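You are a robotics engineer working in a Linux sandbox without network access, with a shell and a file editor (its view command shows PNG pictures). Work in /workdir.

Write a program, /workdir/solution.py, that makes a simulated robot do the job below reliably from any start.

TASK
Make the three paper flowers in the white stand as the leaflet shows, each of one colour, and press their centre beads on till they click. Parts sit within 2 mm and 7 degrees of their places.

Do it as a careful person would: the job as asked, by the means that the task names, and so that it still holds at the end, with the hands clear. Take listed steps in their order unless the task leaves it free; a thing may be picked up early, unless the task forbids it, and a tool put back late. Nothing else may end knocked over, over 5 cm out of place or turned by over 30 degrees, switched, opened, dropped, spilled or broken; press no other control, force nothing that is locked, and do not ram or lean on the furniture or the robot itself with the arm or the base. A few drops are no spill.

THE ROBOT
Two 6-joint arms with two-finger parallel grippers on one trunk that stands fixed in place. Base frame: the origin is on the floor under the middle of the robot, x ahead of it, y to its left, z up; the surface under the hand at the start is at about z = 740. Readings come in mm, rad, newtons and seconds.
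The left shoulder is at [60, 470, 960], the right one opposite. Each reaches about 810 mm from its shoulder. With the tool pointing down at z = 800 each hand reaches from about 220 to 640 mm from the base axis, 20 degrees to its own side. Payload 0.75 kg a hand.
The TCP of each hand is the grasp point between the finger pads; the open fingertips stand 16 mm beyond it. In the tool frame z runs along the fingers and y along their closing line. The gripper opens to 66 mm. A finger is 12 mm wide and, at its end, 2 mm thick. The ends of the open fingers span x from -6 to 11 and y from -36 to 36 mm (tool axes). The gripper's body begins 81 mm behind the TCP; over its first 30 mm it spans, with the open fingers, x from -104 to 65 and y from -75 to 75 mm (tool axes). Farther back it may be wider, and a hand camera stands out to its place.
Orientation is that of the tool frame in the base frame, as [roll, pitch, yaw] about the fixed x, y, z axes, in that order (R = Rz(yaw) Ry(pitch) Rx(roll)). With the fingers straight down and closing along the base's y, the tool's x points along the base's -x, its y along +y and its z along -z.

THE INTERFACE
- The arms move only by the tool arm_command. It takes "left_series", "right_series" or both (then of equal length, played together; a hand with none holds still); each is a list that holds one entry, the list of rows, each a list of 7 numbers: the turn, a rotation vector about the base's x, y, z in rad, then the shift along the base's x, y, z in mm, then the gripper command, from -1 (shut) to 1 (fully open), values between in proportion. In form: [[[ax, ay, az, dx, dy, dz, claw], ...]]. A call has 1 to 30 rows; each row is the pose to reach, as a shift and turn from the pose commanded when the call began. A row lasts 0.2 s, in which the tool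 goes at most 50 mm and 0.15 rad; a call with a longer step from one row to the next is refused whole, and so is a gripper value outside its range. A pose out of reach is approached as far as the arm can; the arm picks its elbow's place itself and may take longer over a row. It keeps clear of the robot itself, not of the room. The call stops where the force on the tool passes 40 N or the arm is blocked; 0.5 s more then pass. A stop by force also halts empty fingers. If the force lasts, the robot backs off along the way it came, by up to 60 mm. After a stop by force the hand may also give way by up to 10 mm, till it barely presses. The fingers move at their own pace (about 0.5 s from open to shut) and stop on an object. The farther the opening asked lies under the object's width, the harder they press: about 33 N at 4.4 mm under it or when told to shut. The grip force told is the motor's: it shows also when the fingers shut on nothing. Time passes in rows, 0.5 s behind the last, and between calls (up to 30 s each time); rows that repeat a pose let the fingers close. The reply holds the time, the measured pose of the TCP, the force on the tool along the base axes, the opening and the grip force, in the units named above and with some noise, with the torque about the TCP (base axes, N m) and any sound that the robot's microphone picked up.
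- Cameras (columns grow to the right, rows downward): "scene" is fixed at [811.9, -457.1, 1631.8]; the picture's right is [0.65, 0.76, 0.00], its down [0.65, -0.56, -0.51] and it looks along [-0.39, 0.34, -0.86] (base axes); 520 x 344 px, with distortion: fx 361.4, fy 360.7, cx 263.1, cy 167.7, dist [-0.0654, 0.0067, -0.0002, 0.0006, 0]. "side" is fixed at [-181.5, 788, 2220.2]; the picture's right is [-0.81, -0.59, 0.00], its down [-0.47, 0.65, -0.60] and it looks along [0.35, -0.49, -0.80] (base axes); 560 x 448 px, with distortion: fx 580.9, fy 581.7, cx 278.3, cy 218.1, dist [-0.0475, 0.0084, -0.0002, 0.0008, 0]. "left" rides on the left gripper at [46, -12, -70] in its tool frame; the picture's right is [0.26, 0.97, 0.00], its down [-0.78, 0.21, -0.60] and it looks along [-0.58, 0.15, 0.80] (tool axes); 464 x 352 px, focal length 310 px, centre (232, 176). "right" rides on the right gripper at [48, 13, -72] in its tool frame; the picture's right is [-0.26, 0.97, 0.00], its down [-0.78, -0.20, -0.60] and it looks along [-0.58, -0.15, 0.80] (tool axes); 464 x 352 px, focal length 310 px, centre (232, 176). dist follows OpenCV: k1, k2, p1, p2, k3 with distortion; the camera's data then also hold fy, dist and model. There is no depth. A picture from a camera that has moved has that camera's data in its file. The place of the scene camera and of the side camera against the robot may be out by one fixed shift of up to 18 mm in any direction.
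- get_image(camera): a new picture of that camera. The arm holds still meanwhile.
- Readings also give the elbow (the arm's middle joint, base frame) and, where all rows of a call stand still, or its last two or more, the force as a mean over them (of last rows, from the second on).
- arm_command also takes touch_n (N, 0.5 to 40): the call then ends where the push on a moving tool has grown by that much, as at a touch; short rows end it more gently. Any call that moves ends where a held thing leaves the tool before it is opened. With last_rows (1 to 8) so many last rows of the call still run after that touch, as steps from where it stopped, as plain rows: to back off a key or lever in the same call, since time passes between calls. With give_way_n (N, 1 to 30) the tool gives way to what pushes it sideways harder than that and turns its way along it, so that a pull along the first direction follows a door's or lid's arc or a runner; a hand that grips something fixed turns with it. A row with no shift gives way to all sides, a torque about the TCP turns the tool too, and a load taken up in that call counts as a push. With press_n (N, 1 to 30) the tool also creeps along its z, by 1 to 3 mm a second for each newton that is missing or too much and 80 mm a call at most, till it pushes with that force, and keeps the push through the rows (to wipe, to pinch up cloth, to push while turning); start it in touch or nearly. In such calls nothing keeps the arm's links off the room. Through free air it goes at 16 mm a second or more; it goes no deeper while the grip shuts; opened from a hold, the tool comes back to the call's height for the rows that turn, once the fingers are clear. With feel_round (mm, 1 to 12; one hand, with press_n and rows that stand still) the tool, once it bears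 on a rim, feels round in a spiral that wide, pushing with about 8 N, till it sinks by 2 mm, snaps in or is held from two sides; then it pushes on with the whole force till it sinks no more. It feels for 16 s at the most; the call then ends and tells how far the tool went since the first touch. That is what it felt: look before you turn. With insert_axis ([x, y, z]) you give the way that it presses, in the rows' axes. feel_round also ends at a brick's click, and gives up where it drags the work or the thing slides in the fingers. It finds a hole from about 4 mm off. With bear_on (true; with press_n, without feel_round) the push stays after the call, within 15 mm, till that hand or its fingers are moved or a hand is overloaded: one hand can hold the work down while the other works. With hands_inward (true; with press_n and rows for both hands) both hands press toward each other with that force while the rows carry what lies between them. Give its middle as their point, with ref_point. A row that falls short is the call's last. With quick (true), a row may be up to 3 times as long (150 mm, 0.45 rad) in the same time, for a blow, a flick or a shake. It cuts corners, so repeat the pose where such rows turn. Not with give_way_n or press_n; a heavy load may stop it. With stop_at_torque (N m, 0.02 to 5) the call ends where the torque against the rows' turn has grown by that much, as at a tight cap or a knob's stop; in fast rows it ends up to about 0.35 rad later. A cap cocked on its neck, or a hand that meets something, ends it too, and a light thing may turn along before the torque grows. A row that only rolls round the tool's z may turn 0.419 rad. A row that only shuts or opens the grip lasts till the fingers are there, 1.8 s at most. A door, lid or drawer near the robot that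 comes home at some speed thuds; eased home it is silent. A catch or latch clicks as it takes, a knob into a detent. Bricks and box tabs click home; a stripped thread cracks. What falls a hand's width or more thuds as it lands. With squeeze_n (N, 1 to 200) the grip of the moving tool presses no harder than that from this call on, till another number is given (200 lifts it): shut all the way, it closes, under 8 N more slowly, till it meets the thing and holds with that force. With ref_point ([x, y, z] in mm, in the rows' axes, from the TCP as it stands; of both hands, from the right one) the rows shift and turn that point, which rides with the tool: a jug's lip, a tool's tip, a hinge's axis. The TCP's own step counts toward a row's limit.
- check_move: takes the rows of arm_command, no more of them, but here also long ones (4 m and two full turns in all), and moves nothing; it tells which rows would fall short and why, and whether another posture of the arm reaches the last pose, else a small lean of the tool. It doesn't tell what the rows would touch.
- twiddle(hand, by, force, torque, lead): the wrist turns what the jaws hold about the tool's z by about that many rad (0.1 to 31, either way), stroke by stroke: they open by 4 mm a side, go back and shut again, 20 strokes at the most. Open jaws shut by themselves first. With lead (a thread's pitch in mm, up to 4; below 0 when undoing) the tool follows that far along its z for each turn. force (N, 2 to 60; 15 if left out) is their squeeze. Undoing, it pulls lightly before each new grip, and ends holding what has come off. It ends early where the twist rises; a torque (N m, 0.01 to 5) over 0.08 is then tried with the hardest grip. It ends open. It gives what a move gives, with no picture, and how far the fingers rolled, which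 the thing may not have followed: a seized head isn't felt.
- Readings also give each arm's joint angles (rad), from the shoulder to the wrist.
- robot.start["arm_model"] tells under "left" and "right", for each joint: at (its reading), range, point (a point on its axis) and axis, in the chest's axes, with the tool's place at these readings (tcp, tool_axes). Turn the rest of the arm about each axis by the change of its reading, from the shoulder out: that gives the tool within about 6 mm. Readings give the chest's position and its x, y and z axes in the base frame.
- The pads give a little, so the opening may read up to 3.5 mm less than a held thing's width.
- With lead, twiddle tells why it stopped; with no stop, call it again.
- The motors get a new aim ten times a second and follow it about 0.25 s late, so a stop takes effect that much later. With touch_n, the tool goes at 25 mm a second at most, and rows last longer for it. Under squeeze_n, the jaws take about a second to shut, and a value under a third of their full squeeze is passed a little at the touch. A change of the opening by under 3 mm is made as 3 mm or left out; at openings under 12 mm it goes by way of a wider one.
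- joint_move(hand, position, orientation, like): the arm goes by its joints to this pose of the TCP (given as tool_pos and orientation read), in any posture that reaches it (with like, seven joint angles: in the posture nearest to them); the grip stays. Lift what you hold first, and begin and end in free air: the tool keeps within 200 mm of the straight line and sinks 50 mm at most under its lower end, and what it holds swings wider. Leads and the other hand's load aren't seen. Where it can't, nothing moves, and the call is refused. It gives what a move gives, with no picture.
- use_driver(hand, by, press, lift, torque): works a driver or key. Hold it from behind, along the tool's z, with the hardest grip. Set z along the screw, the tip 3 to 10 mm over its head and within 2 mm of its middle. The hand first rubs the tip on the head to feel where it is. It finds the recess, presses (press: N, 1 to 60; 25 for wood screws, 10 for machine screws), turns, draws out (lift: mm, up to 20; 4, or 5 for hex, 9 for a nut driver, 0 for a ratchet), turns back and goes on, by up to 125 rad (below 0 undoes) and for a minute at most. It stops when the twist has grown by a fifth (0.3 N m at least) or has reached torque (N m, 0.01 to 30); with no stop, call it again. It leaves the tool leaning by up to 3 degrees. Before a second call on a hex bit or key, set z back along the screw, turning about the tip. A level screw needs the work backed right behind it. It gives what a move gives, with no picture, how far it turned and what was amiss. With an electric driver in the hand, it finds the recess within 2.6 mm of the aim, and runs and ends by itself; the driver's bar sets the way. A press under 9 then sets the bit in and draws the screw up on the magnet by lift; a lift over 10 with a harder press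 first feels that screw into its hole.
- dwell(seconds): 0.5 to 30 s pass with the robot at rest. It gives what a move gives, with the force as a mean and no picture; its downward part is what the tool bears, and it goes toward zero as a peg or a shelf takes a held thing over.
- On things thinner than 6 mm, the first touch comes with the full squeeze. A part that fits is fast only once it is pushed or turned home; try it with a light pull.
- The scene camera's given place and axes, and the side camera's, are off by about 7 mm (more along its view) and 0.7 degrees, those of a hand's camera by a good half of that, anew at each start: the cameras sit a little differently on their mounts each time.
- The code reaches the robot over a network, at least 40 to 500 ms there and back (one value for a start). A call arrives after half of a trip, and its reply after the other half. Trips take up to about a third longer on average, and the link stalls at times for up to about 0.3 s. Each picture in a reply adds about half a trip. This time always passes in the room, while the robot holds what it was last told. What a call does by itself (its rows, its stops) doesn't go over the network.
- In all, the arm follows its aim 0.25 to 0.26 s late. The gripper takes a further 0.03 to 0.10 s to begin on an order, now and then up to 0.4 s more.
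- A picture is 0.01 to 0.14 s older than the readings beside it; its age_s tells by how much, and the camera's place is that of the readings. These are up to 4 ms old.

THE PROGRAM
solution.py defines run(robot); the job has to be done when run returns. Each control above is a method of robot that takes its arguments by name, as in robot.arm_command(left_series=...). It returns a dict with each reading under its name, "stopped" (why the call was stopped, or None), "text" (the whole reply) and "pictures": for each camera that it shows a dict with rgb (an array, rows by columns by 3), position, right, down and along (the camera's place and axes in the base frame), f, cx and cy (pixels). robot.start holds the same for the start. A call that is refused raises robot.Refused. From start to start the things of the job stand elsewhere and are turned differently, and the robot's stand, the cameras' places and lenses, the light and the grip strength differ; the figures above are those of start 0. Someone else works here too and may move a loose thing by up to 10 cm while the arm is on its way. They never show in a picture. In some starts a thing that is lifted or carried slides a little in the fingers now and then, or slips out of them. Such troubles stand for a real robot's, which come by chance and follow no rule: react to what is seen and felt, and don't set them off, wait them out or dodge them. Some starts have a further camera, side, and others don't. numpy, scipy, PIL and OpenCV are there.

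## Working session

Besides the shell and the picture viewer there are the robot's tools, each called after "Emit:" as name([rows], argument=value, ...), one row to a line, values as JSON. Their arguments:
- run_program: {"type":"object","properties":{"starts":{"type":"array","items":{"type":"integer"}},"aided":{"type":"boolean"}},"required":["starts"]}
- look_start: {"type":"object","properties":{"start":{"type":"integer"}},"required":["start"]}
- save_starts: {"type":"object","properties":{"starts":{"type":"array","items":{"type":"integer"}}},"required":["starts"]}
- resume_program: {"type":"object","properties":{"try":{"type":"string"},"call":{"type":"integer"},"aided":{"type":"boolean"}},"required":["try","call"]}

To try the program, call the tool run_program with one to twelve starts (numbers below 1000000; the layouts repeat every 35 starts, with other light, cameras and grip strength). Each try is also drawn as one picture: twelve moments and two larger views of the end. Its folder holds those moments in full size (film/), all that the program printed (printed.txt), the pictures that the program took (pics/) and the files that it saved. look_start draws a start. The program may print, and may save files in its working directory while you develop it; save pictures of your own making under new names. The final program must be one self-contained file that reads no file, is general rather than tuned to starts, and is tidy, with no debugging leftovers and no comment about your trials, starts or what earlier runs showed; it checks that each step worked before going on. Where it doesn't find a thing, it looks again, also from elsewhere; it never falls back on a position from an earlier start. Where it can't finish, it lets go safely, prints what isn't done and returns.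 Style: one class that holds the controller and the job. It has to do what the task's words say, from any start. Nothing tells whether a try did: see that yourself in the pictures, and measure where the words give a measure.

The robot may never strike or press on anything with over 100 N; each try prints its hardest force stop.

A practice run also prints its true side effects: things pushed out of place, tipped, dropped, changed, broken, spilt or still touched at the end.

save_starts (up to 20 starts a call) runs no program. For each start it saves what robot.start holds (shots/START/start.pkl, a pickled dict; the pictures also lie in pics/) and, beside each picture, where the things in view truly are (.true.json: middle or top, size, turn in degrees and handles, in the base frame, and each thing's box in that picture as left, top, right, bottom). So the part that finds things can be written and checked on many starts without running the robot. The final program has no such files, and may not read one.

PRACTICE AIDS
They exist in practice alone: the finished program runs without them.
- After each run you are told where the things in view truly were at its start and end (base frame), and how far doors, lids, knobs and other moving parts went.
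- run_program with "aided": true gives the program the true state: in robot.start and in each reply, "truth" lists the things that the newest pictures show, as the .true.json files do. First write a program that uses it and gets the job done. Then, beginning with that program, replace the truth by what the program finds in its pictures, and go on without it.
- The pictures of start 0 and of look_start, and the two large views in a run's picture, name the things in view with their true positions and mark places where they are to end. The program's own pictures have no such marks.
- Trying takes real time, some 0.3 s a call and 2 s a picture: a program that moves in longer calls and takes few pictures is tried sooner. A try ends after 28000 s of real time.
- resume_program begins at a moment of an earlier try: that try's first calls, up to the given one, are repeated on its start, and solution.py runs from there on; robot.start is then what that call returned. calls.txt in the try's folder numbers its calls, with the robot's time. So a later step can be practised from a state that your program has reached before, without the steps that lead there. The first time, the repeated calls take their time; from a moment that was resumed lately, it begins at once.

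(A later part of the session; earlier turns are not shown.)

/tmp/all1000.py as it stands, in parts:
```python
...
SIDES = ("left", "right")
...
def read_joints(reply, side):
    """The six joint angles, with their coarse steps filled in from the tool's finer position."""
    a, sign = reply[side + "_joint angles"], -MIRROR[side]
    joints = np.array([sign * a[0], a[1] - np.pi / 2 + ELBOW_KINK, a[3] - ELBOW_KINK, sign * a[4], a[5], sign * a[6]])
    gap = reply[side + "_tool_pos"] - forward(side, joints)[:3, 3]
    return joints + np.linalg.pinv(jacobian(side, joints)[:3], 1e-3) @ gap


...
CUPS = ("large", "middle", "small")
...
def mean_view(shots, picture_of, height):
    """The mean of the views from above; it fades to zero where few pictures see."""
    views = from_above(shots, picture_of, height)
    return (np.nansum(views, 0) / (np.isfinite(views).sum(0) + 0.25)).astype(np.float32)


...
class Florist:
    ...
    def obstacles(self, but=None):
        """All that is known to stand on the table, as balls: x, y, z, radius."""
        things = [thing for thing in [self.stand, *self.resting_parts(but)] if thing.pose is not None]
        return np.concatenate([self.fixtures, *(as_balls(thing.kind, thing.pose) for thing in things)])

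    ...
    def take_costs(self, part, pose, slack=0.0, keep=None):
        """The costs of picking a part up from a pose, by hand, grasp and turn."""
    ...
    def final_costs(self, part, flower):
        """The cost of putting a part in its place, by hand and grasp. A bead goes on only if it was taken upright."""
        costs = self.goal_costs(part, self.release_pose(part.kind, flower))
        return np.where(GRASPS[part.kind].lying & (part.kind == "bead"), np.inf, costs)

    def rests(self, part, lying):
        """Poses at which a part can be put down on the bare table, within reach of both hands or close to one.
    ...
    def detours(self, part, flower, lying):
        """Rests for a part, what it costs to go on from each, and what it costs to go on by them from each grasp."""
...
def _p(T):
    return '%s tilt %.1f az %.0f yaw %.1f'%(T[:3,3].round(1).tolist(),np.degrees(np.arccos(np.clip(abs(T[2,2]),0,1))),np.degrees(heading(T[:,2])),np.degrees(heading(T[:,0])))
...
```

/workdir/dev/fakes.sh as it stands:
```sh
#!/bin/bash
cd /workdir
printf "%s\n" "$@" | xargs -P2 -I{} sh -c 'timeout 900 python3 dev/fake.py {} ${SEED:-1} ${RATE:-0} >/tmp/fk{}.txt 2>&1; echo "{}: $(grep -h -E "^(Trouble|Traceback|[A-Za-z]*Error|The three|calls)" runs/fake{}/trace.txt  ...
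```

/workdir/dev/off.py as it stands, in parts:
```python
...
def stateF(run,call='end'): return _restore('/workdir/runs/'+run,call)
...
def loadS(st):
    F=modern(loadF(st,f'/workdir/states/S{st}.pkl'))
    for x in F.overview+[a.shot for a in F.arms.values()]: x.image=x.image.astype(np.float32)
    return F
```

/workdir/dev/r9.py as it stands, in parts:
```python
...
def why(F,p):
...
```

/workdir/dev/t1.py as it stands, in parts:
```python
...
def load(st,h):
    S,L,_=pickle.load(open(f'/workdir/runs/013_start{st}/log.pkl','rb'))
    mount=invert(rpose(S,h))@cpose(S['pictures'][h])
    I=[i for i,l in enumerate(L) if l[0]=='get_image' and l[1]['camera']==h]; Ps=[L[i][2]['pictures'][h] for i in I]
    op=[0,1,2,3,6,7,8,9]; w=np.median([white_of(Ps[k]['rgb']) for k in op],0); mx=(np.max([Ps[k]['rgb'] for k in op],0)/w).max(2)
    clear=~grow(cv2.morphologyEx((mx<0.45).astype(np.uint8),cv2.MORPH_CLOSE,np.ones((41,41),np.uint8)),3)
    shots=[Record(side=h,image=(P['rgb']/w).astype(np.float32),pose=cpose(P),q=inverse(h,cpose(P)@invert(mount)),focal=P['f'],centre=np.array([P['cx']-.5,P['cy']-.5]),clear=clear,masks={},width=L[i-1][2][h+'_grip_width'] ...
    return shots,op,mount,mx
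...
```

```bash
cd /workdir && (time dev/fakes.sh 4 9 13 24 30 33 34 23); cat dev/r8.py dev/r9.py dev/off.py
```

```text
4: 10 no grasp is found for a green card. calls 66 t 123  0 touches
9: 11 no grasp is found for a green collar. calls 425 t 652  0 touches
24: 11 no grasp is found for a green collar. calls 503 t 802  0 touches
30: 11 no grasp is found for a green collar. calls 437 t 699  0 touches
13: 11 no grasp is found for a yellow middle cup. calls 503 t 782  0 touches
33: the stem isn't in its place. 11 a green stem isn't seen. the bead sits badly in the fingers. calls 958 t 1574  0 touches
34: 3 the collar isn't on the pin. The three flowers are made. calls 673 t 1069  0 touches
23: 10 no grasp is found for a brown bead. calls 617 t 981  0 touches
exec(open('/workdir/dev/off.py').read())
import io,contextlib
for st in map(int,sys.argv[1:]):
    F=loadS(st)
    for p in F.parts:
        if p.pose is None: print(st,p.kind,p.colour,'unseen'); continue
        t=F.take_costs(p,p.pose).min(); t2=F.take_costs(p,p.pose,slack=.12).min() if t==np.inf else t
        if t>6: print(st,p.kind,p.colour,_p(p.pose),'cost',round(t,1),round(t2,1),'reach',[int(length(p.pose[:2,3]-SHOULDER[s][:2])) for s in SIDES],flush=True)
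exec(open('/workdir/dev/off.py').read())
def why(F,p):
    table=GRASPS[p.kind]; ob=F.obstacles(but=p); us=table.lying==(p.kind in ROUND and p.pose[2,2]<.5); tools=(p.pose@table.symmetry@table.poses[us,None]).reshape(-1,4,4)
    for side in SIDES:
        J=F.joints_for(side,tools); J2=F.joints_for(side,shifted(tools,40*UP)); sp=np.minimum(*(np.minimum(j-JOINT_LOW,JOINT_HIGH-j) for j in (J,J2)))
        room=np.minimum(*(F.room(side,shifted(tools,u*UP),table.gape,ob,load=False) for u in (0,20))); ends=apply(tools,finger_ends(table.gape)); fl=(ends[...,2]-F.floor_under(ends)).min(-1)
        lev=np.abs(tools[:,2,1])<.1
        sc=np.minimum(np.minimum(sp.min(1)*50,room),fl-.5)-100*~lev
        for k in np.argsort(-sc)[:2]:
            if sc[k]>-25: print('  ',side,_p(tools[k]),'joint',np.argmin(sp[k]),sp[k].min().round(2),'room',room[k].round(1),'floor',fl[k].round(1))
    d=length(ob[:,:3]-p.pose[:3,3])-ob[:,3]; print('   nearest',ob[np.argmin(d)].round(),d.min().round())
if __name__=='__main__':
    for st,kind,near in ((9,'collar',(759,-302)),(30,'collar',(759,-299)),(13,'middle',(581,11)),(8,'bead',(625,-370)),(9,'bead',(614,-354)),(11,'bead',(578,-307)),(23,'bead',(521,-301)),(23,'bead',(324,-111)),(33,'bead',(571,-3))):
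        F=loadS(st); p=min((p for p in F.parts if p.kind==kind),key=lambda p:length(p.pose[:2,3]-near)); print(st,kind,_p(p.pose))
        for q in F.parts:
            if q.kind in('stem','card') and q is not p: q.pose=None
        why(F,p)
import sys,glob,pickle,time,json,os
os.environ['OMP_NUM_THREADS']='1'; os.environ['OPENBLAS_NUM_THREADS']='1'
_f='/tmp/all%d.py'%os.getuid(); _s=''.join(open(f).read() for f in sorted(glob.glob('/workdir/src/[a-y]*.py'))+['/workdir/dev/rec.py']); open(_f,'w').write(_s); exec(compile(_s,_f,'exec'))
sys.path.insert(0,'/workdir/dev'); from mont import mont; from plot import plot; from lay import layout
np.set_printoptions(precision=2,suppress=True,linewidth=220); cv2.setNumThreads(1)
def bgr(shot,g=0.8): return (np.clip(shot.image*0.85,0,1)**g*255).astype(np.uint8)[...,::-1].copy()
def outline(im,shot,shape,pose,col=(0,0,255),s=1):
    a=render(shot,shape,pose,(0,0,464,352),0.5); a=cv2.resize(a,None,fx=s,fy=s,interpolation=cv2.INTER_LINEAR)
    c,_=cv2.findContours((a>.5).astype(np.uint8),cv2.RETR_LIST,cv2.CHAIN_APPROX_NONE); cv2.drawContours(im,c,-1,col,1)
def loadF(st,path=None):
    F=Florist.__new__(Florist); F.__dict__=pickle.load(open(path or f'/tmp/F{st}.pkl','rb')); return F
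def stateF(run,call='end'): return _restore('/workdir/runs/'+run,call)
class _Shots:
    def __init__(s,S): s.S=S
    def __len__(s): return len(s.S)
    def __getitem__(s,i):
        x=Record(**vars(s.S[i])); x.masks={}
        if x.image.ndim<3: x.image=(cv2.imdecode(x.image,1)/x.white).astype(np.float32); x.clear=np.unpackbits(x.clear).reshape(352,464)>0
        else: x.image=x.image.astype(np.float32)
        return x
def shots_of(run): return _Shots(pickle.load(open(f'/workdir/runs/{run}/shots.pkl','rb')))
def log_of(run): return pickle.load(open(f'/workdir/runs/{run}/log.pkl','rb'))
def rectify(s,T,xr,yr,k=8,gamma=0.8):
    xs=np.arange(*xr,1/k); ys=np.arange(*yr,1/k); P=np.dstack([*np.meshgrid(xs,ys),np.zeros((len(ys),len(xs)))])
    px=project(s,apply(T,P)).astype(np.float32); return cv2.remap(bgr(s,gamma),px[...,0],px[...,1],cv2.INTER_CUBIC)
def newF(st):
    """the state after the survey of one of the recorded starts, in the present form"""
    G=loadF(st,f'/workdir/states/G{st}.pkl'); F=Florist(Record(start=pickle.load(open(f'/workdir/shots/{st}/start.pkl','rb'))))
    F.overview=G.overview
    for h,a in F.arms.items():
        for k in ('mount','white','aim','grip','synced','parked','errors','model','joints','opening'): setattr(a,k,getattr(G.arms[h],k))
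        a.shot=[s for s in F.overview if s.side==h][-1]
    F.reply=G.reply; F.rounds=1; F.find_furniture(); F.stand.pose=G.stand.pose; F.stand.sure=True
    if F.stand.pose[1,0]<0: F.stand.pose=F.stand.pose@frame(axes=rotation(2,np.pi))
    F.spot_parts(F.parts,F.overview); F.robot=None
    return F

def modern(F):
    F.__dict__.pop('laid',None)
    for p in F.parts: p.placed=p.placed or None; p.clicked=False
    F.steps=[Record(kind=k,flower=f,patience=PATIENCE) for k,f in [("card",None),*((k,f) for k in STACK for f in F.flowers)]]
    return F
def loadS(st):
    F=modern(loadF(st,f'/workdir/states/S{st}.pkl'))
    for x in F.overview+[a.shot for a in F.arms.values()]: x.image=x.image.astype(np.float32)
    return F
real	8m1.705s
user	12m53.543s
sys	0m42.243s
```

```bash
cd /workdir && cat dev/fake.py dev/ed.py
```

```text
"""A kinematic stand-in for the robot with drawn pictures, to catch bugs in the flow. usage: fake.py start seed mishap_rate"""
exec(open('/workdir/dev/off.py').read())
import copy
RGB={'purple':(.55,.42,.78),'pink':(.95,.55,.7),'yellow':(.95,.82,.3),'green':(.3,.45,.25),'brown':(.36,.24,.17)}
PIN=make_shape([rings((2.5,100),(2.5,125.3),(1.8,126))]); HOLE=make_shape([ring(4.1,-1),ring(4.1,-1.1)][:1]+[rings((4.1,-1),(4.1,-1.1))]); SINK=make_shape([rings((4.9,0),(4.9,-.1))])
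class Fake:
    class Refused(Exception): pass
    def __init__(s,F,seed,rate):
        s.F=F; s.rng=np.random.default_rng(seed); s.rate=rate; s.aim={h:a.aim for h,a in F.arms.items()}; s.q={h:a.joints for h,a in F.arms.items()}; s.w={h:66. for h in SIDES}; s.t=0
        s.parts=[Record(kind=p.kind,colour=p.colour,pose=shifted(p.pose,s.rng.normal(size=3)*[.7,.7,0]),placed=False) for p in F.parts]; s.stand=shifted(F.stand.pose,[1.5,-1,0]); s.held={h:None for h in SIDES}; s.start=s.rep(); s.worst=[]
    def tool(s,h): return s.F.tool_pose(h,s.q[h])
    def rep(s,stopped=None,text=''):
        r={'stopped':stopped,'text':text+(stopped or ''),'clock':s.t}
        for h in SIDES:
            T=forward(h,s.q[h]); r[h+'_tool_pos']=list(T[:3,3]); r[h+'_joint angles']=joint_readings(h,s.q[h]); r[h+'_grip_width']=s.w[h]; r[h+'_ft_force']=[0,0,0]
        return r
    def near_axis(s,p):
        for c,x,d in FLOWERS:
            foot=s.stand@frame([x,0,-d])
            if length((p.pose-foot)[:2,3])<3 and p.pose[2,2]>.95: return foot
    def drop(s,h,slip=False):
        p=s.held[h][0]; s.held[h]=None; foot=s.near_axis(p); sh=SHAPES[p.kind]
        if not slip and p.kind=='card' and length((p.pose-s.stand)[:3,3])<9: print('   FAKE card',_p(invert(s.stand)@p.pose)); p.pose=s.stand@frame([0,float(os.environ.get('CARD',0)),-3]); p.placed=True
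        elif not slip and foot is not None and p.pose[2,3]<foot[2,3]+(126 if p.kind!='stem' else 35):
            print('   FAKE on',p.kind,_p(invert(foot)@p.pose)); p.pose=frame(apply(foot,STACK[p.kind][0]*UP),rotation(2,heading(p.pose[:,0]))); p.placed=p.kind!='stem'
        else:
            c=apply(p.pose,sh.centre)+(s.rng.normal(size=3)*25 if slip else 0)
            while slip and (s.F.floor_under(c,sh.size/2)==STAND_Z or on_grid(s.F.plain,c[None])[0]<sh.radius): c=c+s.rng.normal(size=3)*15*[1,1,0]; c[:2]=np.clip(c[:2],[300,-400],[650,400])
            side=p.kind=='stem' or p.kind=='bead' and (p.pose[2,2]<.8 or slip)
            p.pose=resting(sh,c,side_axes(p.kind,s.rng.uniform(0,6.3) if slip else heading(p.pose[:,2])) if side else rotation(2,heading(p.pose[:,0])),s.F.floor_under(c)); print('   FAKE fell',p.kind,_p(p.pose),'side' if side else '')
    def step(s,h,T,jm=False):
        c=inverse(h,T)
        if not(c[2]>0.1 and abs(c[5])<3.1 and c[1]<-.12 and c[4]<2.199): print('   FAKE limit',h,c)
        assert np.abs(c-inverse(h,s.aim[h])).max()<.8 or jm,(c,s.q[h])
        sag,fr=joint_loads(h,s.q[h]); q=after_friction(s.q[h],c,sag+np.outer([-1,1],fr),.2)[0]+s.rng.normal(size=6)*2e-4; s.aim[h]=T; text=''
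        if s.held[h]:
            p,g=s.held[h]; pose=s.F.tool_pose(h,q)@g; foot=s.near_axis(p)
            if p.kind=='bead' and foot is not None and pose[2,3]<foot[2,3]+116.8 and p.pose[2,3]>foot[2,3]+110: return 'heard: snap' if pose[2,3]<foot[2,3]+100 else ''
            p.pose=pose
        s.q[h]=q; return text
    def joint_move(s,hand,position,orientation,like): s.step(hand,frame(position,Rotation.from_euler('xyz',orientation).as_matrix()),True); s.t+=2; return s.rep()
    def arm_command(s,**k):
        text=''
        for h in SIDES:
            if h+'_series' not in k: continue
            a=s.aim[h]; rows=k[h+'_series'][0]; assert 1<=len(rows)<=30
            for r in rows:
                T=frame(a[:3,3]+r[3:6],turn(r[:3])@a[:3,:3]); assert length((T-s.aim[h])[:3,3])<50 and length(turn_between(T,s.aim[h]))<.15,(length((T-s.aim[h])[:3,3]),length(turn_between(T,s.aim[h])))
                far=length((T-s.aim[h])[:3,3])>30; text+=s.step(h,T); w=(r[6]+1)*33; s.t+=.2; tool=s.tool(h)
                if s.held[h] and w>0: s.drop(h)
                if w==0 and not s.held[h] and s.w[h]>0:
                    for p in s.parts:
                        if not p.placed and length(as_balls(p.kind,p.pose)[:,:3]-apply(tool,[3.6,0,11])).min()<(12 if p.kind in ROUND else 14): s.held[h]=(p,invert(tool)@p.pose)
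                s.w[h]=GRASPS[s.held[h][0].kind].width-1 if s.held[h] else w
                B=np.concatenate([as_balls(p.kind,p.pose) for p in s.parts if not(s.held[h] and s.held[h][0] is p)]+[s.F.fixtures,as_balls('stand',s.stand)]); B=B[length(B[:,:3]-tool[:3,3])<250]
                if len(B):
                    gap=(hand_gap(apply(invert(tool),B[:,:3]),max(s.w[h],w))-B[:,3]); 
                    if gap.min()<-2.5: print('   FAKE touch %.1f at'%gap.min(),B[np.argmin(gap)],_p(tool))
                if far and s.rng.random()<s.rate:
                    if s.held[h]: s.drop(h,True); s.w[h]=0; s.aim[h]=forward(h,s.q[h]); return s.rep('the held thing left the tool')
                    p=s.parts[s.rng.integers(19)]; d=s.rng.normal(size=3)*45*[1,1,0]
                    if not p.placed and p.kind not in('card','stem') and on_grid(s.F.plain,(p.pose[:3,3]+d)[None])[0]>SHAPES[p.kind].radius and s.F.floor_under(p.pose[:3,3]+d)==s.F.floor_under(p.pose[:3,3]): p.pose=shifted(p.pose,d); print('   FAKE moved',p.kind,p.colour,d)
        s.t+=.8; return s.rep(None,text)
    def get_image(s,camera):
        h=camera; tool=s.tool(h); shot=Record(pose=tool@s.F.arms[h].model.mount,focal=310.,centre=np.array([231.5,175.5]),image=np.zeros((352,464,3))); im=np.full((352,464,3),.62,np.float32)
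        def draw(shape,pose,rgb):
            if apply(invert(shot.pose),apply(pose,shape.hull if hasattr(shape,'hull') else shape.points))[:,2].max()<20: return
            box=window(shot,apply(pose,shape.points),3)
            if min(box[2]-box[0],box[3]-box[1])<3: return
            a=render(shot,shape,pose,box,.6)[...,None]; c=crop(im,box); c[:]=c*(1-a)+a*rgb
        draw(SHAPES['stand'],s.stand,(.95,.95,.95))
        for x in (-70,0,70): draw(SINK,s.stand@frame([x,0,-3]),(.8,.8,.8)); draw(HOLE,s.stand@frame([x,0,-3]),(.15,.15,.15))
        for b in s.F.blocks: draw(make_shape([b]),frame(),(.8,.63,.45))
        L=[(apply(p.pose,SHAPES[p.kind].centre)[2]+{"small":2,"bead":40}.get(p.kind,0),SHAPES[p.kind],p.pose,RGB[p.colour]) for p in s.parts]+[(apply(p.pose,[0,0,150])[2],PIN,p.pose,(.9,.78,.58)) for p in s.parts if p.kind=='stem']
        for z,sh,pose,c in sorted(L,key=lambda l:l[0]):
            if hasattr(sh,'hub') and z>830: draw(make_shape([rings((.62*sh.radius,3),(.62*sh.radius,3.1))]),pose,np.multiply(c,.3))
            draw(sh,pose,np.multiply(c,{28.:.72,21.5:.86}.get(getattr(sh,'radius',0),1)))
        draw(finger_shape(s.w[h]),tool,(.1,.1,.1)); s.t+=.3
        if s.held[h] and s.held[h][0].kind=='stem': draw(make_shape([rings((6,98),(7,100))]),s.held[h][0].pose,RGB['green']); draw(PIN,s.held[h][0].pose,(.9,.78,.58))
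        return {'pictures':{h:dict(rgb=np.clip(im*s.F.arms[h].white+s.rng.normal(size=im.shape)*1.5,0,255).astype(np.uint8),f=310.,cx=232,cy=176)},'text':''}
st=int(sys.argv[1]); F=loadF(st,f'/workdir/states/S{st}.pkl'); [setattr(x,'image',x.image.astype(np.float32)) for x in F.overview+[a.shot for a in F.arms.values()]]; modern(F); K=Fake(F,int(sys.argv[2]),float(sys.argv[3])); F.robot=_Rec(K); F.take_readings(K.start)
d=f'/workdir/runs/fake{st}'; os.makedirs(d,exist_ok=True); os.chdir(d); _work(F); print('placed',sum(p.placed for p in K.parts))
def sub(f,*pairs):
    f='/workdir/src/'+f+'.py'; s=open(f).read()
    for a,b in pairs:
        assert s.count(a)==1,(f,a,s.count(a))
        s=s.replace(a,b)
    open(f,'w').write(s)
def between(f,a,b,new):
    f='/workdir/src/'+f+'.py'; s=open(f).read(); assert s.count(a)==1,(a,s.count(a)); i=s.index(a); j=s.index(b,i) if b else len(s); open(f,'w').write(s[:i]+new+s[j:])
```

```bash
cd /workdir && cat > dev/s1.py <<'E'
exec(open('/workdir/dev/r9.py').read().split("if __name__")[0])
for st,kind,near in ((4,'card',None),(9,'collar',(759,-302)),(24,'collar',None),(30,'collar',(759,-299)),(13,'middle',(581,11)),(23,'bead',(521,-301))):
    F=loadS(st)
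    for p in F.parts:
        if p.kind!=kind or p.pose is None: continue
        keep={id(q):q.pose for q in F.parts}
        if kind!='card':
            for q in F.parts:
                if q.kind in('stem','card') and q is not p: q.pose=None
        t=F.take_costs(p,p.pose).min(); t2=F.take_costs(p,p.pose,slack=.12).min()
        if t>6:
            print(st,kind,p.colour,_p(p.pose),t,t2,'stand',_p(F.stand.pose),'easel',_p(F.easel)); why(F,p)
        for q in F.parts: q.pose=keep[id(q)]
    print(st,'final',[ (f.colour,F.final_costs(next(p for p in F.parts if p.kind==kind),f if kind!='card' else None).min(1).round(1)) for f in F.flowers])
E
time python3 dev/s1.py; grep -n -E "plan|Trouble" runs/fake4/trace.txt | head -8;  grep -n -E "plan|Trouble" runs/fake24/trace.txt | sed -n 5,22p; grep -n -E "plan|Trouble" runs/fake13/trace.txt | sed -n 15,30p
```

```text
4 final [('pink', array([0.6, inf])), ('purple', array([0.6, inf])), ('yellow', array([0.6, inf]))]
9 collar green [759.0, -301.8, 740.0] tilt 0.0 az 0 yaw 14.2 inf inf stand [430.0, -22.0, 787.0] tilt 0.0 az 0 yaw 175.8 easel [726.0, -10.0, 0.0] tilt 0.0 az 0 yaw -0.3
   left [753.3, -307.5, 757.4] tilt 30.0 az 44 yaw 44.2 joint 2 -0.35 room 30.5 floor 2.8
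   left [761.0, -309.7, 757.4] tilt 30.0 az 104 yaw 104.2 joint 2 -0.35 room 35.6 floor 2.8
   right [750.7, -299.5, 757.0] tilt 43.0 az -16 yaw -15.8 joint 1 -0.12 room 1.0 floor 4.3
   right [751.3, -299.7, 755.5] tilt 43.0 az -16 yaw -15.8 joint 1 -0.13 room -0.5 floor 2.8
   nearest [ 742. -210.  759.   15.] 80.0
9 final [('pink', array([0.1, 0.1])), ('purple', array([0.2, 0.1])), ('yellow', array([0.1, 0.1]))]
24 final [('pink', array([0.4, 0.6])), ('purple', array([0.1, 0.1])), ('yellow', array([0.3, 0.2]))]
30 collar green [759.4, -299.4, 740.0] tilt 0.0 az 0 yaw 35.2 inf inf stand [442.0, 2.0, 787.0] tilt 0.0 az 0 yaw 27.0 easel [652.0, -32.0, 0.0] tilt 0.0 az 0 yaw 0.0
   left [756.0, -306.7, 757.4] tilt 30.0 az 65 yaw 65.2 joint 2 -0.35 room 20.6 floor 2.8
   left [764.0, -306.0, 757.4] tilt 30.0 az 125 yaw 125.2 joint 2 -0.35 room 21.3 floor 2.8
   right [751.3, -300.2, 756.8] tilt 34.0 az 5 yaw 5.2 joint 1 -0.11 room -15.0 floor 2.8
   right [751.1, -300.2, 757.8] tilt 38.0 az 5 yaw 5.2 joint 1 -0.03 room -15.0 floor 4.3
   nearest [ 742. -227.  750.   15.] 60.0
30 final [('pink', array([0.1, 0.3])), ('purple', array([0.1, 0.1])), ('yellow', array([0.1, 0.1]))]
13 middle yellow [581.2, 10.9, 740.0] tilt 0.0 az 0 yaw 27.0 inf 3.472921980362742 stand [478.0, -72.0, 787.0] tilt 0.0 az 0 yaw 90.0 easel [724.0, -80.0, 0.0] tilt 0.0 az 0 yaw 6.3
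   left [574.6, 15.2, 762.6] tilt 30.0 az -33 yaw -33.0 joint 1 0.02 room -1.8 floor 8.0
   left [579.8, 17.6, 757.7] tilt 43.0 az -78 yaw -78.0 joint 1 -0.03 room -2.2 floor 5.0
   right [577.3, 4.9, 758.5] tilt 38.0 az 57 yaw 57.0 joint 1 0.01 room -4.5 floor 5.0
   right [576.7, 4.0, 761.5] tilt 38.0 az 57 yaw 57.0 joint 1 0.02 room -4.5 floor 8.0
   nearest [508.  13. 747.   4.] 69.0
13 final [('pink', array([0.2, 0.2])), ('purple', array([1. , 0.1])), ('yellow', array([0.4, 0.1]))]
23 bead brown [324.7, -111.3, 747.5] tilt 90.0 az -54 yaw -54.1 inf inf stand [480.0, 38.0, 787.0] tilt 0.0 az 0 yaw 4.8 easel [680.0, 28.0, 0.0] tilt 0.0 az 0 yaw -10.8
   left [325.3, -112.1, 758.5] tilt 20.0 az -54 yaw -54.1 joint 5 0.02 room 34.1 floor -5.0
   left [325.9, -112.9, 755.8] tilt 42.0 az -54 yaw -54.1 joint 4 -0.06 room 10.3 floor -5.0
   right [331.2, -120.3, 761.1] tilt 22.0 az 126 yaw -54.1 joint 4 0.48 room 31.9 floor -5.0
   right [332.0, -121.4, 759.9] tilt 50.0 az 126 yaw -54.1 joint 1 0.42 room -1.8 floor -5.0
   nearest [ 418. -155.  754.    2.] 101.0
23 final [('pink', array([0.2, 0.6])), ('purple', array([0.1, 0.2])), ('yellow', array([0.1, 0.2]))]
6:Trouble: no grasp is found for a green card.
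12:Trouble: no grasp is found for a green card.
18:Trouble: no grasp is found for a green card.
24:Trouble: no grasp is found for a green card.
30:Trouble: no grasp is found for a green card.
36:Trouble: no grasp is found for a green card.
42:Trouble: no grasp is found for a green card.
48:Trouble: no grasp is found for a green card.
87:   pic 17 call 59 right plant
113:plan stem right cost 0.7 take 0.3 grasp 0 direct
130:   pic 25 call 88 right plant
156:Trouble: no grasp is found for a green collar.
164:Trouble: no grasp is found for a green collar.
170:Trouble: no grasp is found for a green collar.
176:Trouble: no grasp is found for a green collar.
182:Trouble: no grasp is found for a green collar.
188:Trouble: no grasp is found for a green collar.
194:Trouble: no grasp is found for a green collar.
200:Trouble: no grasp is found for a green collar.
206:Trouble: no grasp is found for a green collar.
212:Trouble: no grasp is found for a green collar.
218:Trouble: no grasp is found for a green collar.
224:plan collar right cost 0.2 take 0.1 grasp 0 direct
259:plan collar right cost 0.4 take 0.2 grasp 0 direct
295:plan large left cost 0.6 take 0.1 grasp 0 direct
330:plan large left cost 0.6 take 0.1 grasp 0 direct
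402:plan middle left cost 6.8 take 0.3 grasp 2 relay
414:plan middle right cost 1.3 take 0.1 grasp 0 direct
449:Trouble: no grasp is found for a yellow middle cup.
454:Trouble: no grasp is found for a yellow middle cup.
460:Trouble: no grasp is found for a yellow middle cup.
466:Trouble: no grasp is found for a yellow middle cup.
472:Trouble: no grasp is found for a yellow middle cup.
478:Trouble: no grasp is found for a yellow middle cup.
484:Trouble: no grasp is found for a yellow middle cup.
490:Trouble: no grasp is found for a yellow middle cup.
496:Trouble: no grasp is found for a yellow middle cup.
502:Trouble: no grasp is found for a yellow middle cup.
508:Trouble: no grasp is found for a yellow middle cup.
510:plan small left cost 2.1 take 0.6 grasp 0 direct
542:plan small left cost 6.8 take 3.4 grasp 13 direct
582:plan bead right cost 1.1 take 0.2 grasp 0 direct
real	0m3.521s
user	0m3.146s
sys	0m0.216s
```

```bash
cd /workdir && cat > dev/s2.py <<'E'
exec(open('/workdir/dev/r9.py').read().split("if __name__")[0])
F=loadS(4); p=F.parts[0]; print(_p(p.pose),'stand',_p(F.stand.pose),'easel',_p(F.easel))
t=F.take_costs(p,p.pose); print('take',t.min((1,2))); f=F.final_costs(p,None); print('final',f.min(1)); print(np.c_[t.min(2).T,f.T].round(1)[np.isfinite(np.c_[t.min(2).T,f.T]).any(1)][:40])
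print(len(F.rests(p,False)))
F=stateF('fake24',sorted(k for k in pickle.load(open('runs/fake24/marks.pkl','rb')) if k!='end')[9]); 
print('stand',_p(F.stand.pose),'easel',_p(F.easel))
for p in F.parts:
    if p.kind=='collar':
        t=F.take_costs(p,p.pose); print(_p(p.pose),'take',t.min((1,2)),F.final_costs(p,F.flowers[0]).min(1)); why(F,p)
E
python3 dev/s2.py; ls start0 shots | head -50; ls runs | tail -80 | tr '\n' ' '
```

```text
[383.9, -253.6, 756.0] tilt 0.0 az -78 yaw 90.0 stand [472.0, 40.0, 787.0] tilt 0.0 az 0 yaw 155.4 easel [718.0, 10.0, 0.0] tilt 0.0 az 0 yaw 8.1
take [ inf 0.87]
final [0.62  inf]
[[inf 1.5 1.4 inf]
 [inf 5.3 0.9 inf]
 [inf 1.6 1.3 inf]
 [inf 5.3 0.8 inf]
 [inf 1.7 1.4 inf]
 [inf 5.4 0.9 inf]
 [inf 1.9 2.6 inf]
 [inf 5.6 2.1 inf]
 [inf 2.3 1.9 inf]
 [inf 5.8 1.5 inf]
 [inf 3.2 2.9 inf]
 [inf 6.5 2.3 inf]
 [inf 2.5 1.3 inf]
 [inf 6.2 0.9 inf]
 [inf 3.1 1.6 inf]
 [inf 6.8 1.  inf]
 [inf 3.9 2.3 inf]
 [inf 7.3 1.8 inf]
 [inf 1.  1.5 inf]
 [inf 4.8 0.8 inf]
 [inf 1.1 1.7 inf]
 [inf 4.9 1.3 inf]
 [inf 1.  1.2 inf]
 [inf 5.  0.8 inf]
 [inf 1.4 1.5 inf]
 [inf 5.3 0.9 inf]
 [inf 1.6 1.8 inf]
 [inf 5.4 1.4 inf]
 [inf 2.4 3.  inf]
 [inf 6.2 2.2 inf]
 [inf 1.9 1.2 inf]
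 [inf 5.8 0.8 inf]
 [inf 2.3 1.9 inf]
 [inf 6.3 1.2 inf]
 [inf 2.8 2.4 inf]
 [inf 6.8 2.  inf]
 [inf 0.9 1.3 inf]
 [inf 4.8 0.9 inf]
 [inf 1.1 1.2 inf]
 [inf 5.  0.7 inf]]
3
stand [503.8, 7.2, 787.0] tilt 0.0 az 0 yaw 24.6 easel [690.0, -64.0, 0.0] tilt 0.0 az 0 yaw 12.6
[538.9, -299.6, 748.0] tilt 0.0 az 0 yaw 29.9 take [ inf 0.64] [0.41 0.97]
   left [534.8, -306.6, 765.4] tilt 30.0 az 60 yaw 59.9 joint 2 -0.36 room -7.0 floor 2.8
   left [542.9, -306.6, 765.4] tilt 30.0 az 120 yaw 119.9 joint 2 -0.36 room -7.0 floor 2.8
   right [535.1, -293.0, 766.9] tilt 30.0 az -60 yaw -60.1 joint 1 0.38 room 7.0 floor 4.3
   right [542.4, -293.4, 767.6] tilt 23.0 az -120 yaw -120.1 joint 1 0.14 room 8.7 floor 4.3
   nearest [ 540. -301.  750.    3.] -0.0
[468.5, -299.6, 748.0] tilt 0.0 az 0 yaw 29.8 take [ inf 0.59] [0.41 0.97]
   left [464.4, -306.5, 765.4] tilt 30.0 az 60 yaw 59.8 joint 2 -0.36 room 5.7 floor 2.8
   left [472.5, -306.6, 765.4] tilt 30.0 az 120 yaw 119.8 joint 2 -0.36 room -7.0 floor 2.8
   right [464.6, -306.2, 766.9] tilt 30.0 az 60 yaw 59.8 joint 4 0.12 room 6.9 floor 4.3
   right [472.3, -292.9, 766.9] tilt 30.0 az -120 yaw -120.2 joint 1 0.29 room 7.2 floor 4.3
   nearest [ 470. -300.  750.    3.] -0.0
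[398.7, -299.6, 748.0] tilt 0.0 az 0 yaw 29.8 take [ inf 0.07] [0.41 0.97]
   left [394.6, -306.6, 765.4] tilt 30.0 az 60 yaw 59.8 joint 2 -0.36 room 8.2 floor 2.8
   left [402.7, -306.6, 765.4] tilt 30.0 az 120 yaw 119.8 joint 2 -0.36 room 5.3 floor 2.8
   right [402.5, -306.2, 766.9] tilt 30.0 az 120 yaw 119.8 joint 1 0.62 room 6.7 floor 4.3
   right [394.9, -293.0, 766.9] tilt 30.0 az -60 yaw -60.2 joint 4 0.6 room 8.3 floor 4.3
   nearest [ 400. -300.  750.    3.] -0.0
shots:
0
1
10
11
12
13
14
15
16
17
18
19
2
20
21
22
23
24
25
26
27
28
29
3
30
31
32
33
34
4
5
6
7
8
9

start0:
pics
019_start0 020_start0 021_start0 022_start0 023_start0 024_start0 024_start1 024_start26 024_start8 025_start0 025_start1 025_start14 025_start26 025_start3 025_start33 025_start5 025_start8 026_start0 026_start10 026_start11 026_start12 026_start2 026_start26 026_start3 026_start4 026_start5 026_start6 026_start7 026_start9 027_start0 028_start13 028_start17 028_start18 028_start24 028_start25 028_start27 028_start28 028_start30 028_start31 028_start32 028_start33 028_start34 029_start0 029_start1 029_start14 029_start15 029_start16 029_start19 029_start20 029_start21 029_start22 029_start23 029_start29 029_start8 fake0 fake10 fake11 fake12 fake13 fake17 fake18 fake2 fake23 fake24 fake25 fake26 fake27 fake28 fake3 fake30 fake31 fake32 fake33 fake34 fake4 fake5 fake6 fake7 fake8 fake9 
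```

```bash
cd /workdir && sed -n 148,166p runs/fake24/trace.txt; grep -E "plan|Trouble" runs/026_start4/trace.txt | head -5; cat dev/plot.py | head -30; ls shots/4/pics; cat > dev/s3.py <<'E'
exec(open('/workdir/dev/off.py').read())
def topview(F,k=1.0):
    chans=[mean_view(F.overview,lambda s,c=c:s.image[...,c],746) for c in range(3)]
    im=(np.clip(np.dstack(chans[::-1]),0,1)**.8*255).astype(np.uint8)
    im=np.ascontiguousarray(im); pl=(F.plain>4)
    c,_=cv2.findContours(pl.astype(np.uint8),cv2.RETR_LIST,cv2.CHAIN_APPROX_NONE); cv2.drawContours(im,c,-1,(255,0,0),1)
    for x,y,z,r in F.obstacles(): cv2.circle(im,(int((y+560)/2),int((x-200)/2)),max(int(r/2),1),(0,0,255),1) if z<800 and r>5 else None
    return cv2.resize(im[::-1,::-1],None,fx=k,fy=k)
if __name__=='__main__':
    L=[topview(loadS(int(s)),1.3) for s in sys.argv[1:]]
    L+=[L[0]*0]*(len(L)%2); cv2.imwrite('/workdir/view/a.png',np.vstack([np.hstack(L[i:i+2]) for i in range(0,len(L),2)]))
E
python3 dev/s3.py 4 9 13 30
```

```text
stem found 5.1 0.4 26.6 17.5 9.9
load stem (array([-0.2,  0.3,  0.1]), array([ 0.2,  0.1, -0. ])) 6
   FAKE on stem [-0.6, -0.3, 2.9] tilt 0.9 az 75 yaw -30.0
== call 102 t 177 stem yellow
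   pic 29 call 103 right close_views
pin score 1.0
lean yellow [-0.4 -0.1  0. ]
== call 103 t 177 collar pink
Trouble: no grasp is found for a green collar.
== call 105 t 181 collar pink
travel left 1030 -7.0 727
   pic 30 call 108 right views_of
travel right 830 10.0 358
   pic 31 call 111 right views_of
loose green [ 398. -300.] collar 0.002
== call 111 t 195 collar pink
Trouble: no grasp is found for a green collar.
== call 112 t 198 collar pink
   pic 32 call 114 right views_of
Trouble: no grasp is found for a green card.
Trouble: no grasp is found for a green card.
Trouble: no grasp is found for a green card.
Trouble: no grasp is found for a green card.
Trouble: no grasp is found for a green card.
import numpy as np,cv2
def plot(series,w=420,h=260,title='',xr=None,yr=None):
    im=np.full((h,w,3),255,np.uint8)
    X=np.concatenate([np.asarray(s[0],float) for s in series]);Y=np.concatenate([np.asarray(s[1],float) for s in series])
    x0,x1=xr or (X.min(),X.max()+1e-9); y0,y1=yr or (Y.min(),Y.max()+1e-9)
    f=lambda x,y:(int(50+(x-x0)/(x1-x0)*(w-60)),int(h-20-(y-y0)/(y1-y0)*(h-45)))
    for t in np.linspace(0,1,5):
        y=y0+t*(y1-y0); cv2.line(im,f(x0,y),f(x1,y),(225,225,225)); cv2.putText(im,'%.3g'%y,(0,f(x0,y)[1]+4),0,0.38,(0,0,0))
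        x=x0+t*(x1-x0); cv2.line(im,f(x,y0),f(x,y1),(225,225,225)); cv2.putText(im,'%.3g'%x,(f(x,y0)[0]-18,h-4),0,0.38,(0,0,0))
    cols=[(200,0,0),(0,0,220),(0,150,0),(0,150,200),(150,0,150),(100,100,100)]
    for k,s in enumerate(series):
        P=[f(x,y) for x,y in zip(s[0],s[1])]
        for p in P: cv2.circle(im,p,2,cols[k%6],-1)
        if len(s)<3:
            for a,b in zip(P,P[1:]): cv2.line(im,a,b,cols[k%6],1,cv2.LINE_AA)
    cv2.putText(im,title,(55,14),0,0.45,(0,0,0)); return im
000_left.json
000_left.png
000_left.true.json
000_right.json
000_right.png
000_right.true.json
000_scene.json
000_scene.png
000_scene.true.json
000_side.json
000_side.png
000_side.true.json
```

View /workdir/view/a.png

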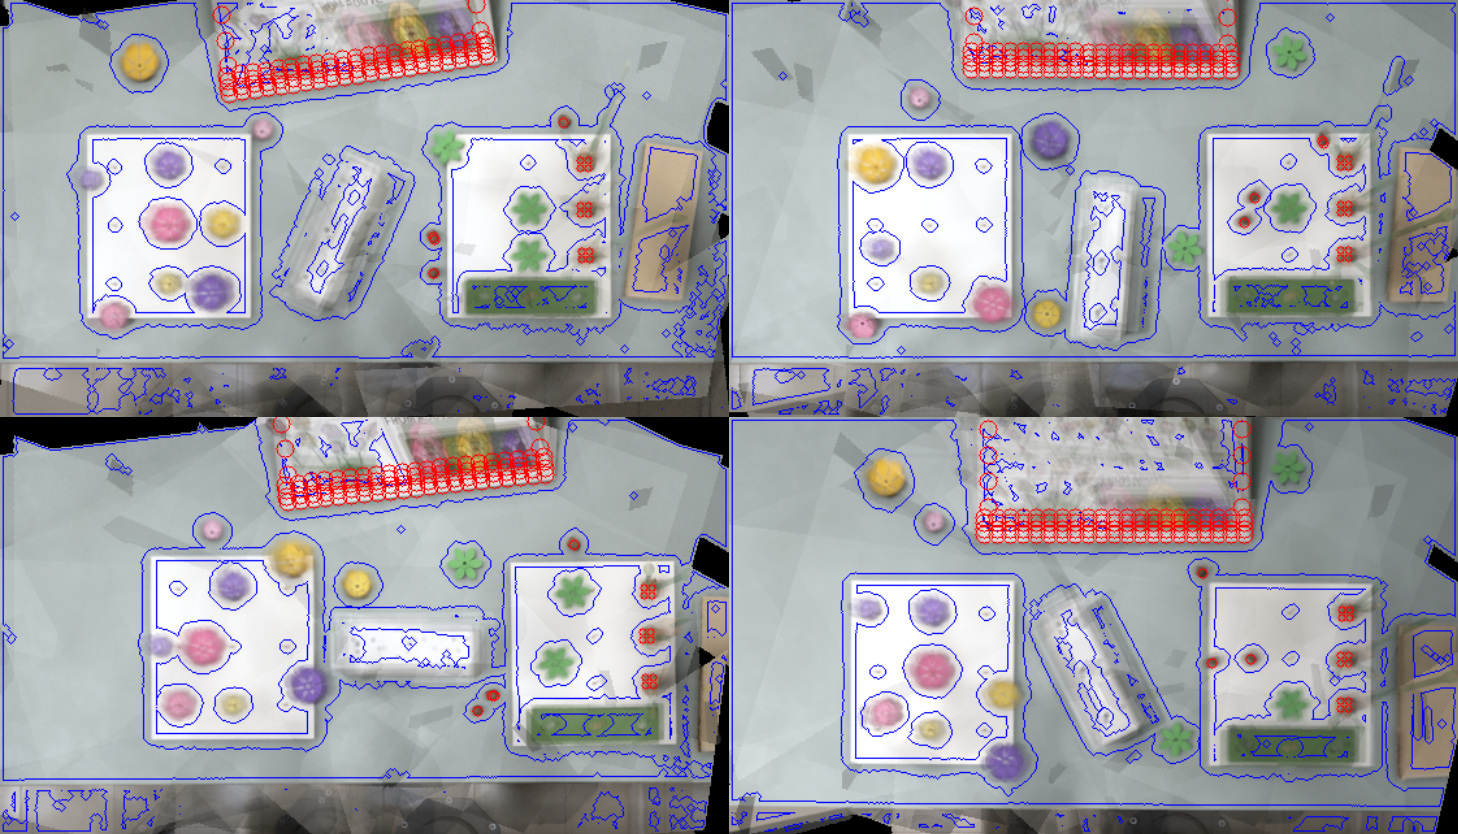

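```bash
cd /workdir && cat > dev/s2.py <<'E'
exec(open('/workdir/dev/r9.py').read().split("if __name__")[0])
F=stateF('fake24',103); 
print('stand',_p(F.stand.pose),'easel',_p(F.easel))
for kind in ('collar',*CUPS,'bead'):
  p=next(p for p in F.parts if p.kind==kind)
  for f in F.flowers:
    c=F.final_costs(p,f); print(kind,f.colour,c.min(1),np.isfinite(c).sum(1))
p=F.parts[6]; print(_p(p.pose)); t=F.take_costs(p,p.pose); print(t.min(2).round(1)); print(F.final_costs(p,F.flowers[0]).round(1)); d=F.detours(p,F.flowers[0],False); print(len(d.rests),d.onward.round(1),d.costs.round(1)); [print(_p(r)) for r in d.rests[::2]]
E
python3 dev/s2.py; python3 dev/s3.py 24 23 33 34
```

```text
stand [503.8, 7.2, 787.0] tilt 0.0 az 0 yaw 24.6 easel [690.0, -64.0, 0.0] tilt 0.0 az 0 yaw 12.6
collar pink [0.9 inf] [7 0]
collar purple [0.15 0.12] [20 26]
collar yellow [0.29 0.21] [21 21]
large pink [0.27 1.01] [58 19]
large purple [0.13 0.11] [ 89 109]
large yellow [0.18 0.2 ] [76 79]
middle pink [0.29 0.74] [61 23]
middle purple [0.15 0.11] [ 89 109]
middle yellow [0.2  0.22] [78 81]
small pink [0.31 0.7 ] [61 26]
small purple [0.18 0.15] [ 89 109]
small yellow [0.22 0.25] [78 81]
bead pink [0.26 0.84] [4 2]
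bead purple [0.15 0.1 ] [6 6]
bead yellow [0.19 0.22] [5 5]
[398.7, -299.6, 748.0] tilt 0.0 az 0 yaw 29.8
[[inf inf inf inf inf inf inf inf inf inf inf inf inf inf inf inf inf inf inf inf inf inf inf inf inf inf inf inf]
 [0.1 1.1 0.2 1.2 0.2 1.2 0.4 1.4 0.7 1.7 1.5 2.3 inf inf 1.6 2.6 inf inf 3.1 4.1 5.1 4.5 4.3 inf inf inf inf inf]]
[[inf inf inf inf inf inf inf inf inf inf inf inf 1.4 1.4 inf inf 1.  1.  inf inf inf inf inf 1.  0.9 1.3 inf inf]
 [inf inf inf inf inf inf inf inf inf inf inf inf inf inf inf inf inf inf inf inf inf inf inf inf inf inf inf inf]]
32 [inf inf inf inf inf inf inf inf inf inf inf inf inf inf inf inf inf inf inf inf inf inf inf inf inf inf inf inf inf inf inf inf] [[inf inf inf inf inf inf inf inf inf inf inf inf inf inf inf inf inf inf inf inf inf inf inf inf inf inf inf inf]
 [inf inf inf inf inf inf inf inf inf inf inf inf inf inf inf inf inf inf inf inf inf inf inf inf inf inf inf inf]]
[344.0, -20.0, 740.0] tilt 0.0 az 0 yaw 0.0
[284.0, -104.0, 740.0] tilt 0.0 az 0 yaw 0.0
[356.0, -56.0, 740.0] tilt 0.0 az 0 yaw 0.0
[368.0, -92.0, 740.0] tilt 0.0 az 0 yaw 0.0
[380.0, 76.0, 740.0] tilt 0.0 az 0 yaw 0.0
[320.0, -104.0, 740.0] tilt 0.0 az 0 yaw 0.0
[608.0, -104.0, 740.0] tilt 0.0 az 0 yaw 0.0
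[572.0, -104.0, 740.0] tilt 0.0 az 0 yaw 0.0
[464.0, 472.0, 740.0] tilt 0.0 az 0 yaw 0.0
[428.0, 484.0, 740.0] tilt 0.0 az 0 yaw 0.0
[500.0, 472.0, 740.0] tilt 0.0 az 0 yaw 0.0
[464.0, 508.0, 740.0] tilt 0.0 az 0 yaw 0.0
[296.0, -116.0, 740.0] tilt 0.0 az 0 yaw 0.0
[440.0, -236.0, 748.0] tilt 0.0 az 0 yaw 0.0
[332.0, -104.0, 740.0] tilt 0.0 az 0 yaw 0.0
[368.0, -92.0, 740.0] tilt 0.0 az 0 yaw 0.0
```

View /workdir/view/a.png

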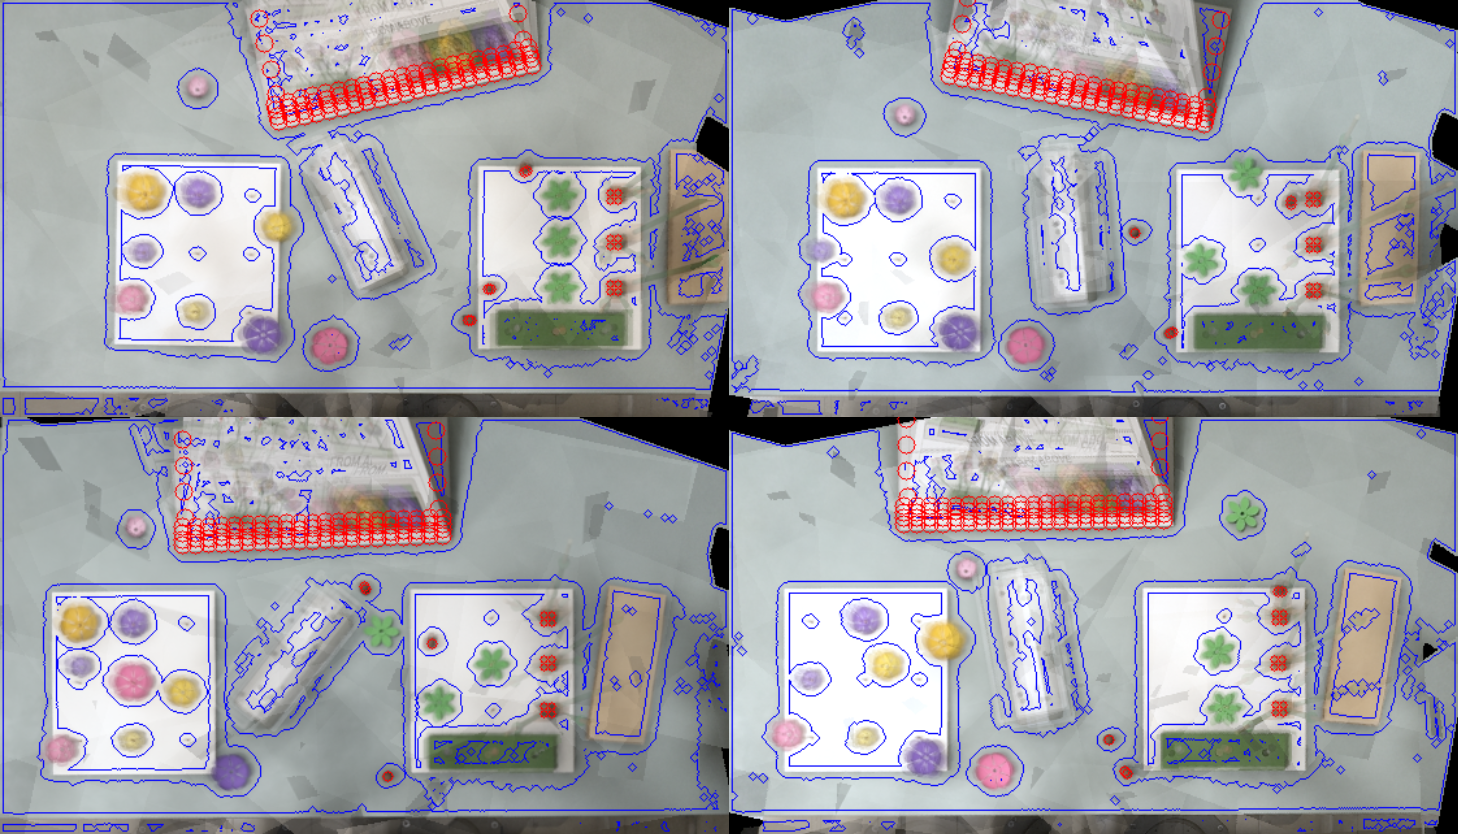

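```bash
cd /workdir && python3 - <<'E'
import pickle
s=pickle.load(open('shots/0/start.pkl','rb'))
m=s['arm_model']['left']
print(m.keys() if isinstance(m,dict) else type(m))
for j in m['joints'] if 'joints' in m else m: print(j)
E
ls runs/029_start8; cat runs/029_start8/printed.txt | tail -20; grep -n -i "out of reach" runs/02[5-9]*/trace.txt | head
```

```text
dict_keys(['at', 'range', 'point', 'axis', 'slides', 'tcp', 'tool_axes'])
at
range
point
axis
slides
tcp
tool_axes
base.pkl
calls.txt
film
film.png
log.pkl
marks.pkl
pics
printed.txt
shots.pkl
solution.py
trace.txt
Trouble: a pink small cup isn't seen.
Trouble: a pink small cup isn't seen.
Trouble: a pink small cup isn't seen.
Traceback (most recent call last):
calls 946 pics 316 clock 1699.5 real s 3564 cpu 134
runs/025_start26/trace.txt:26:  [54] right hand out of reach, approached as far as the arm can: row 15 (row 15: the arm would meet the robot's body; short by 4.0 mm and 0.0 rad)
runs/026_start0/trace.txt:255:  [270] right hand out of reach, approached as far as the arm can: row 18 (row 18: the arm would meet the robot's body; short by 11.0 mm and 0.0 rad)
runs/026_start0/trace.txt:256:  [271] right hand out of reach, approached as far as the arm can: row 3 (row 3: the arm would meet the robot's body; short by 4.0 mm and 0.0 rad)
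runs/026_start0/trace.txt:257:  [273] right hand out of reach, approached as far as the arm can: row 10 (row 10: the arm would meet the robot's body; short by 4.0 mm and 0.0 rad)
runs/026_start0/trace.txt:280:  [307] right hand out of reach, approached as far as the arm can: row 5 (row 5: the arm would meet the robot's body; short by 3.0 mm and 0.0 rad)
runs/026_start10/trace.txt:536:  [519] right hand out of reach, approached as far as the arm can: row 20 (row 20: the arm would meet the robot's body; short by 16.0 mm and 0.0 rad)
runs/026_start10/trace.txt:537:  [520] right hand out of reach, approached as far as the arm can: row 1 (row 1: the arm would meet the robot's body; short by 4.0 mm and 0.0 rad)
runs/026_start10/trace.txt:538:  [521] right hand out of reach, approached as far as the arm can: row 6 (row 6: the arm would meet the robot's body; short by 11.0 mm and 0.0 rad)
runs/026_start10/trace.txt:539:  [523] right hand out of reach, approached as far as the arm can: row 17 (row 17: the arm would meet the robot's body; short by 5.0 mm and 0.0 rad)
runs/026_start12/trace.txt:288:  [289] right hand out of reach, approached as far as the arm can: row 2 (row 2: the arm would meet the robot's body; short by 3.0 mm and 0.0 rad)
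```

```bash
cd /workdir && python3 - <<'E'
import pickle,numpy as np
s=pickle.load(open('shots/0/start.pkl','rb'))
m=s['arm_model']['left']
print(m['range']); print('kink',np.arctan2(59.55,300))
E
cat > dev/s4.py <<'E'
exec(open('/workdir/dev/off.py').read())
# how far the commands went in joints 1,2 when the reply said nothing
for run in sorted(glob.glob('runs/02[89]_start*')):
    try: L=pickle.load(open(run+'/log.pkl','rb'))[1]
    except Exception: continue
    Q=np.array([read_joints(r,h) for n,k,r in L if isinstance(r,dict) and 'left_joint angles' in r for h in SIDES])
    print(run[5:],Q.min(0).round(2),Q.max(0).round(3))
E
python3 dev/s4.py
```

```text
[[-3.05433, 3.05433], [-1.81514, 1.22173], [0.0, 0.0], [0.03491, 3.10669], [-3.05433, 3.05433], [-1.8326, 2.19911], [-3.05433, 3.05433]]
kink 0.1959528369882137
029_start0 [-1.3  -1.82  0.41 -1.43  0.42 -2.94] [ 1.38 -0.25  1.96  1.39  2.    2.71]
029_start14 [-1.3  -1.81  0.45 -1.21  0.34 -2.94] [ 1.38 -0.23  1.92  1.28  2.    2.83]
029_start15 [-1.3  -1.81  0.23 -1.19  0.36 -2.97] [ 1.38 -0.3   1.77  1.26  2.    2.92]
029_start16 [-1.32 -1.83  0.43 -1.23  0.43 -2.72] [ 1.44 -0.2   1.86  1.05  2.1   2.81]
029_start19 [-1.39 -1.82  0.49 -1.58  0.45 -2.89] [ 1.38 -0.3   2.08  1.25  2.    2.74]
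029_start22 [-1.34 -1.81  0.23 -1.43  0.41 -2.95] [ 1.42 -0.24  2.14  1.2   2.05  2.75]
029_start23 [-1.32 -1.82  0.38 -1.15  0.32 -2.95] [ 1.38 -0.31  1.8   1.55  2.    2.99]
029_start29 [-1.3  -1.82  0.34 -1.93  0.45 -2.86] [ 1.38 -0.3   1.84  1.55  2.    2.77]
029_start8 [-1.39 -1.81  0.39 -1.44  0.42 -2.91] [ 1.43 -0.33  1.9   1.24  2.09  2.79]
```

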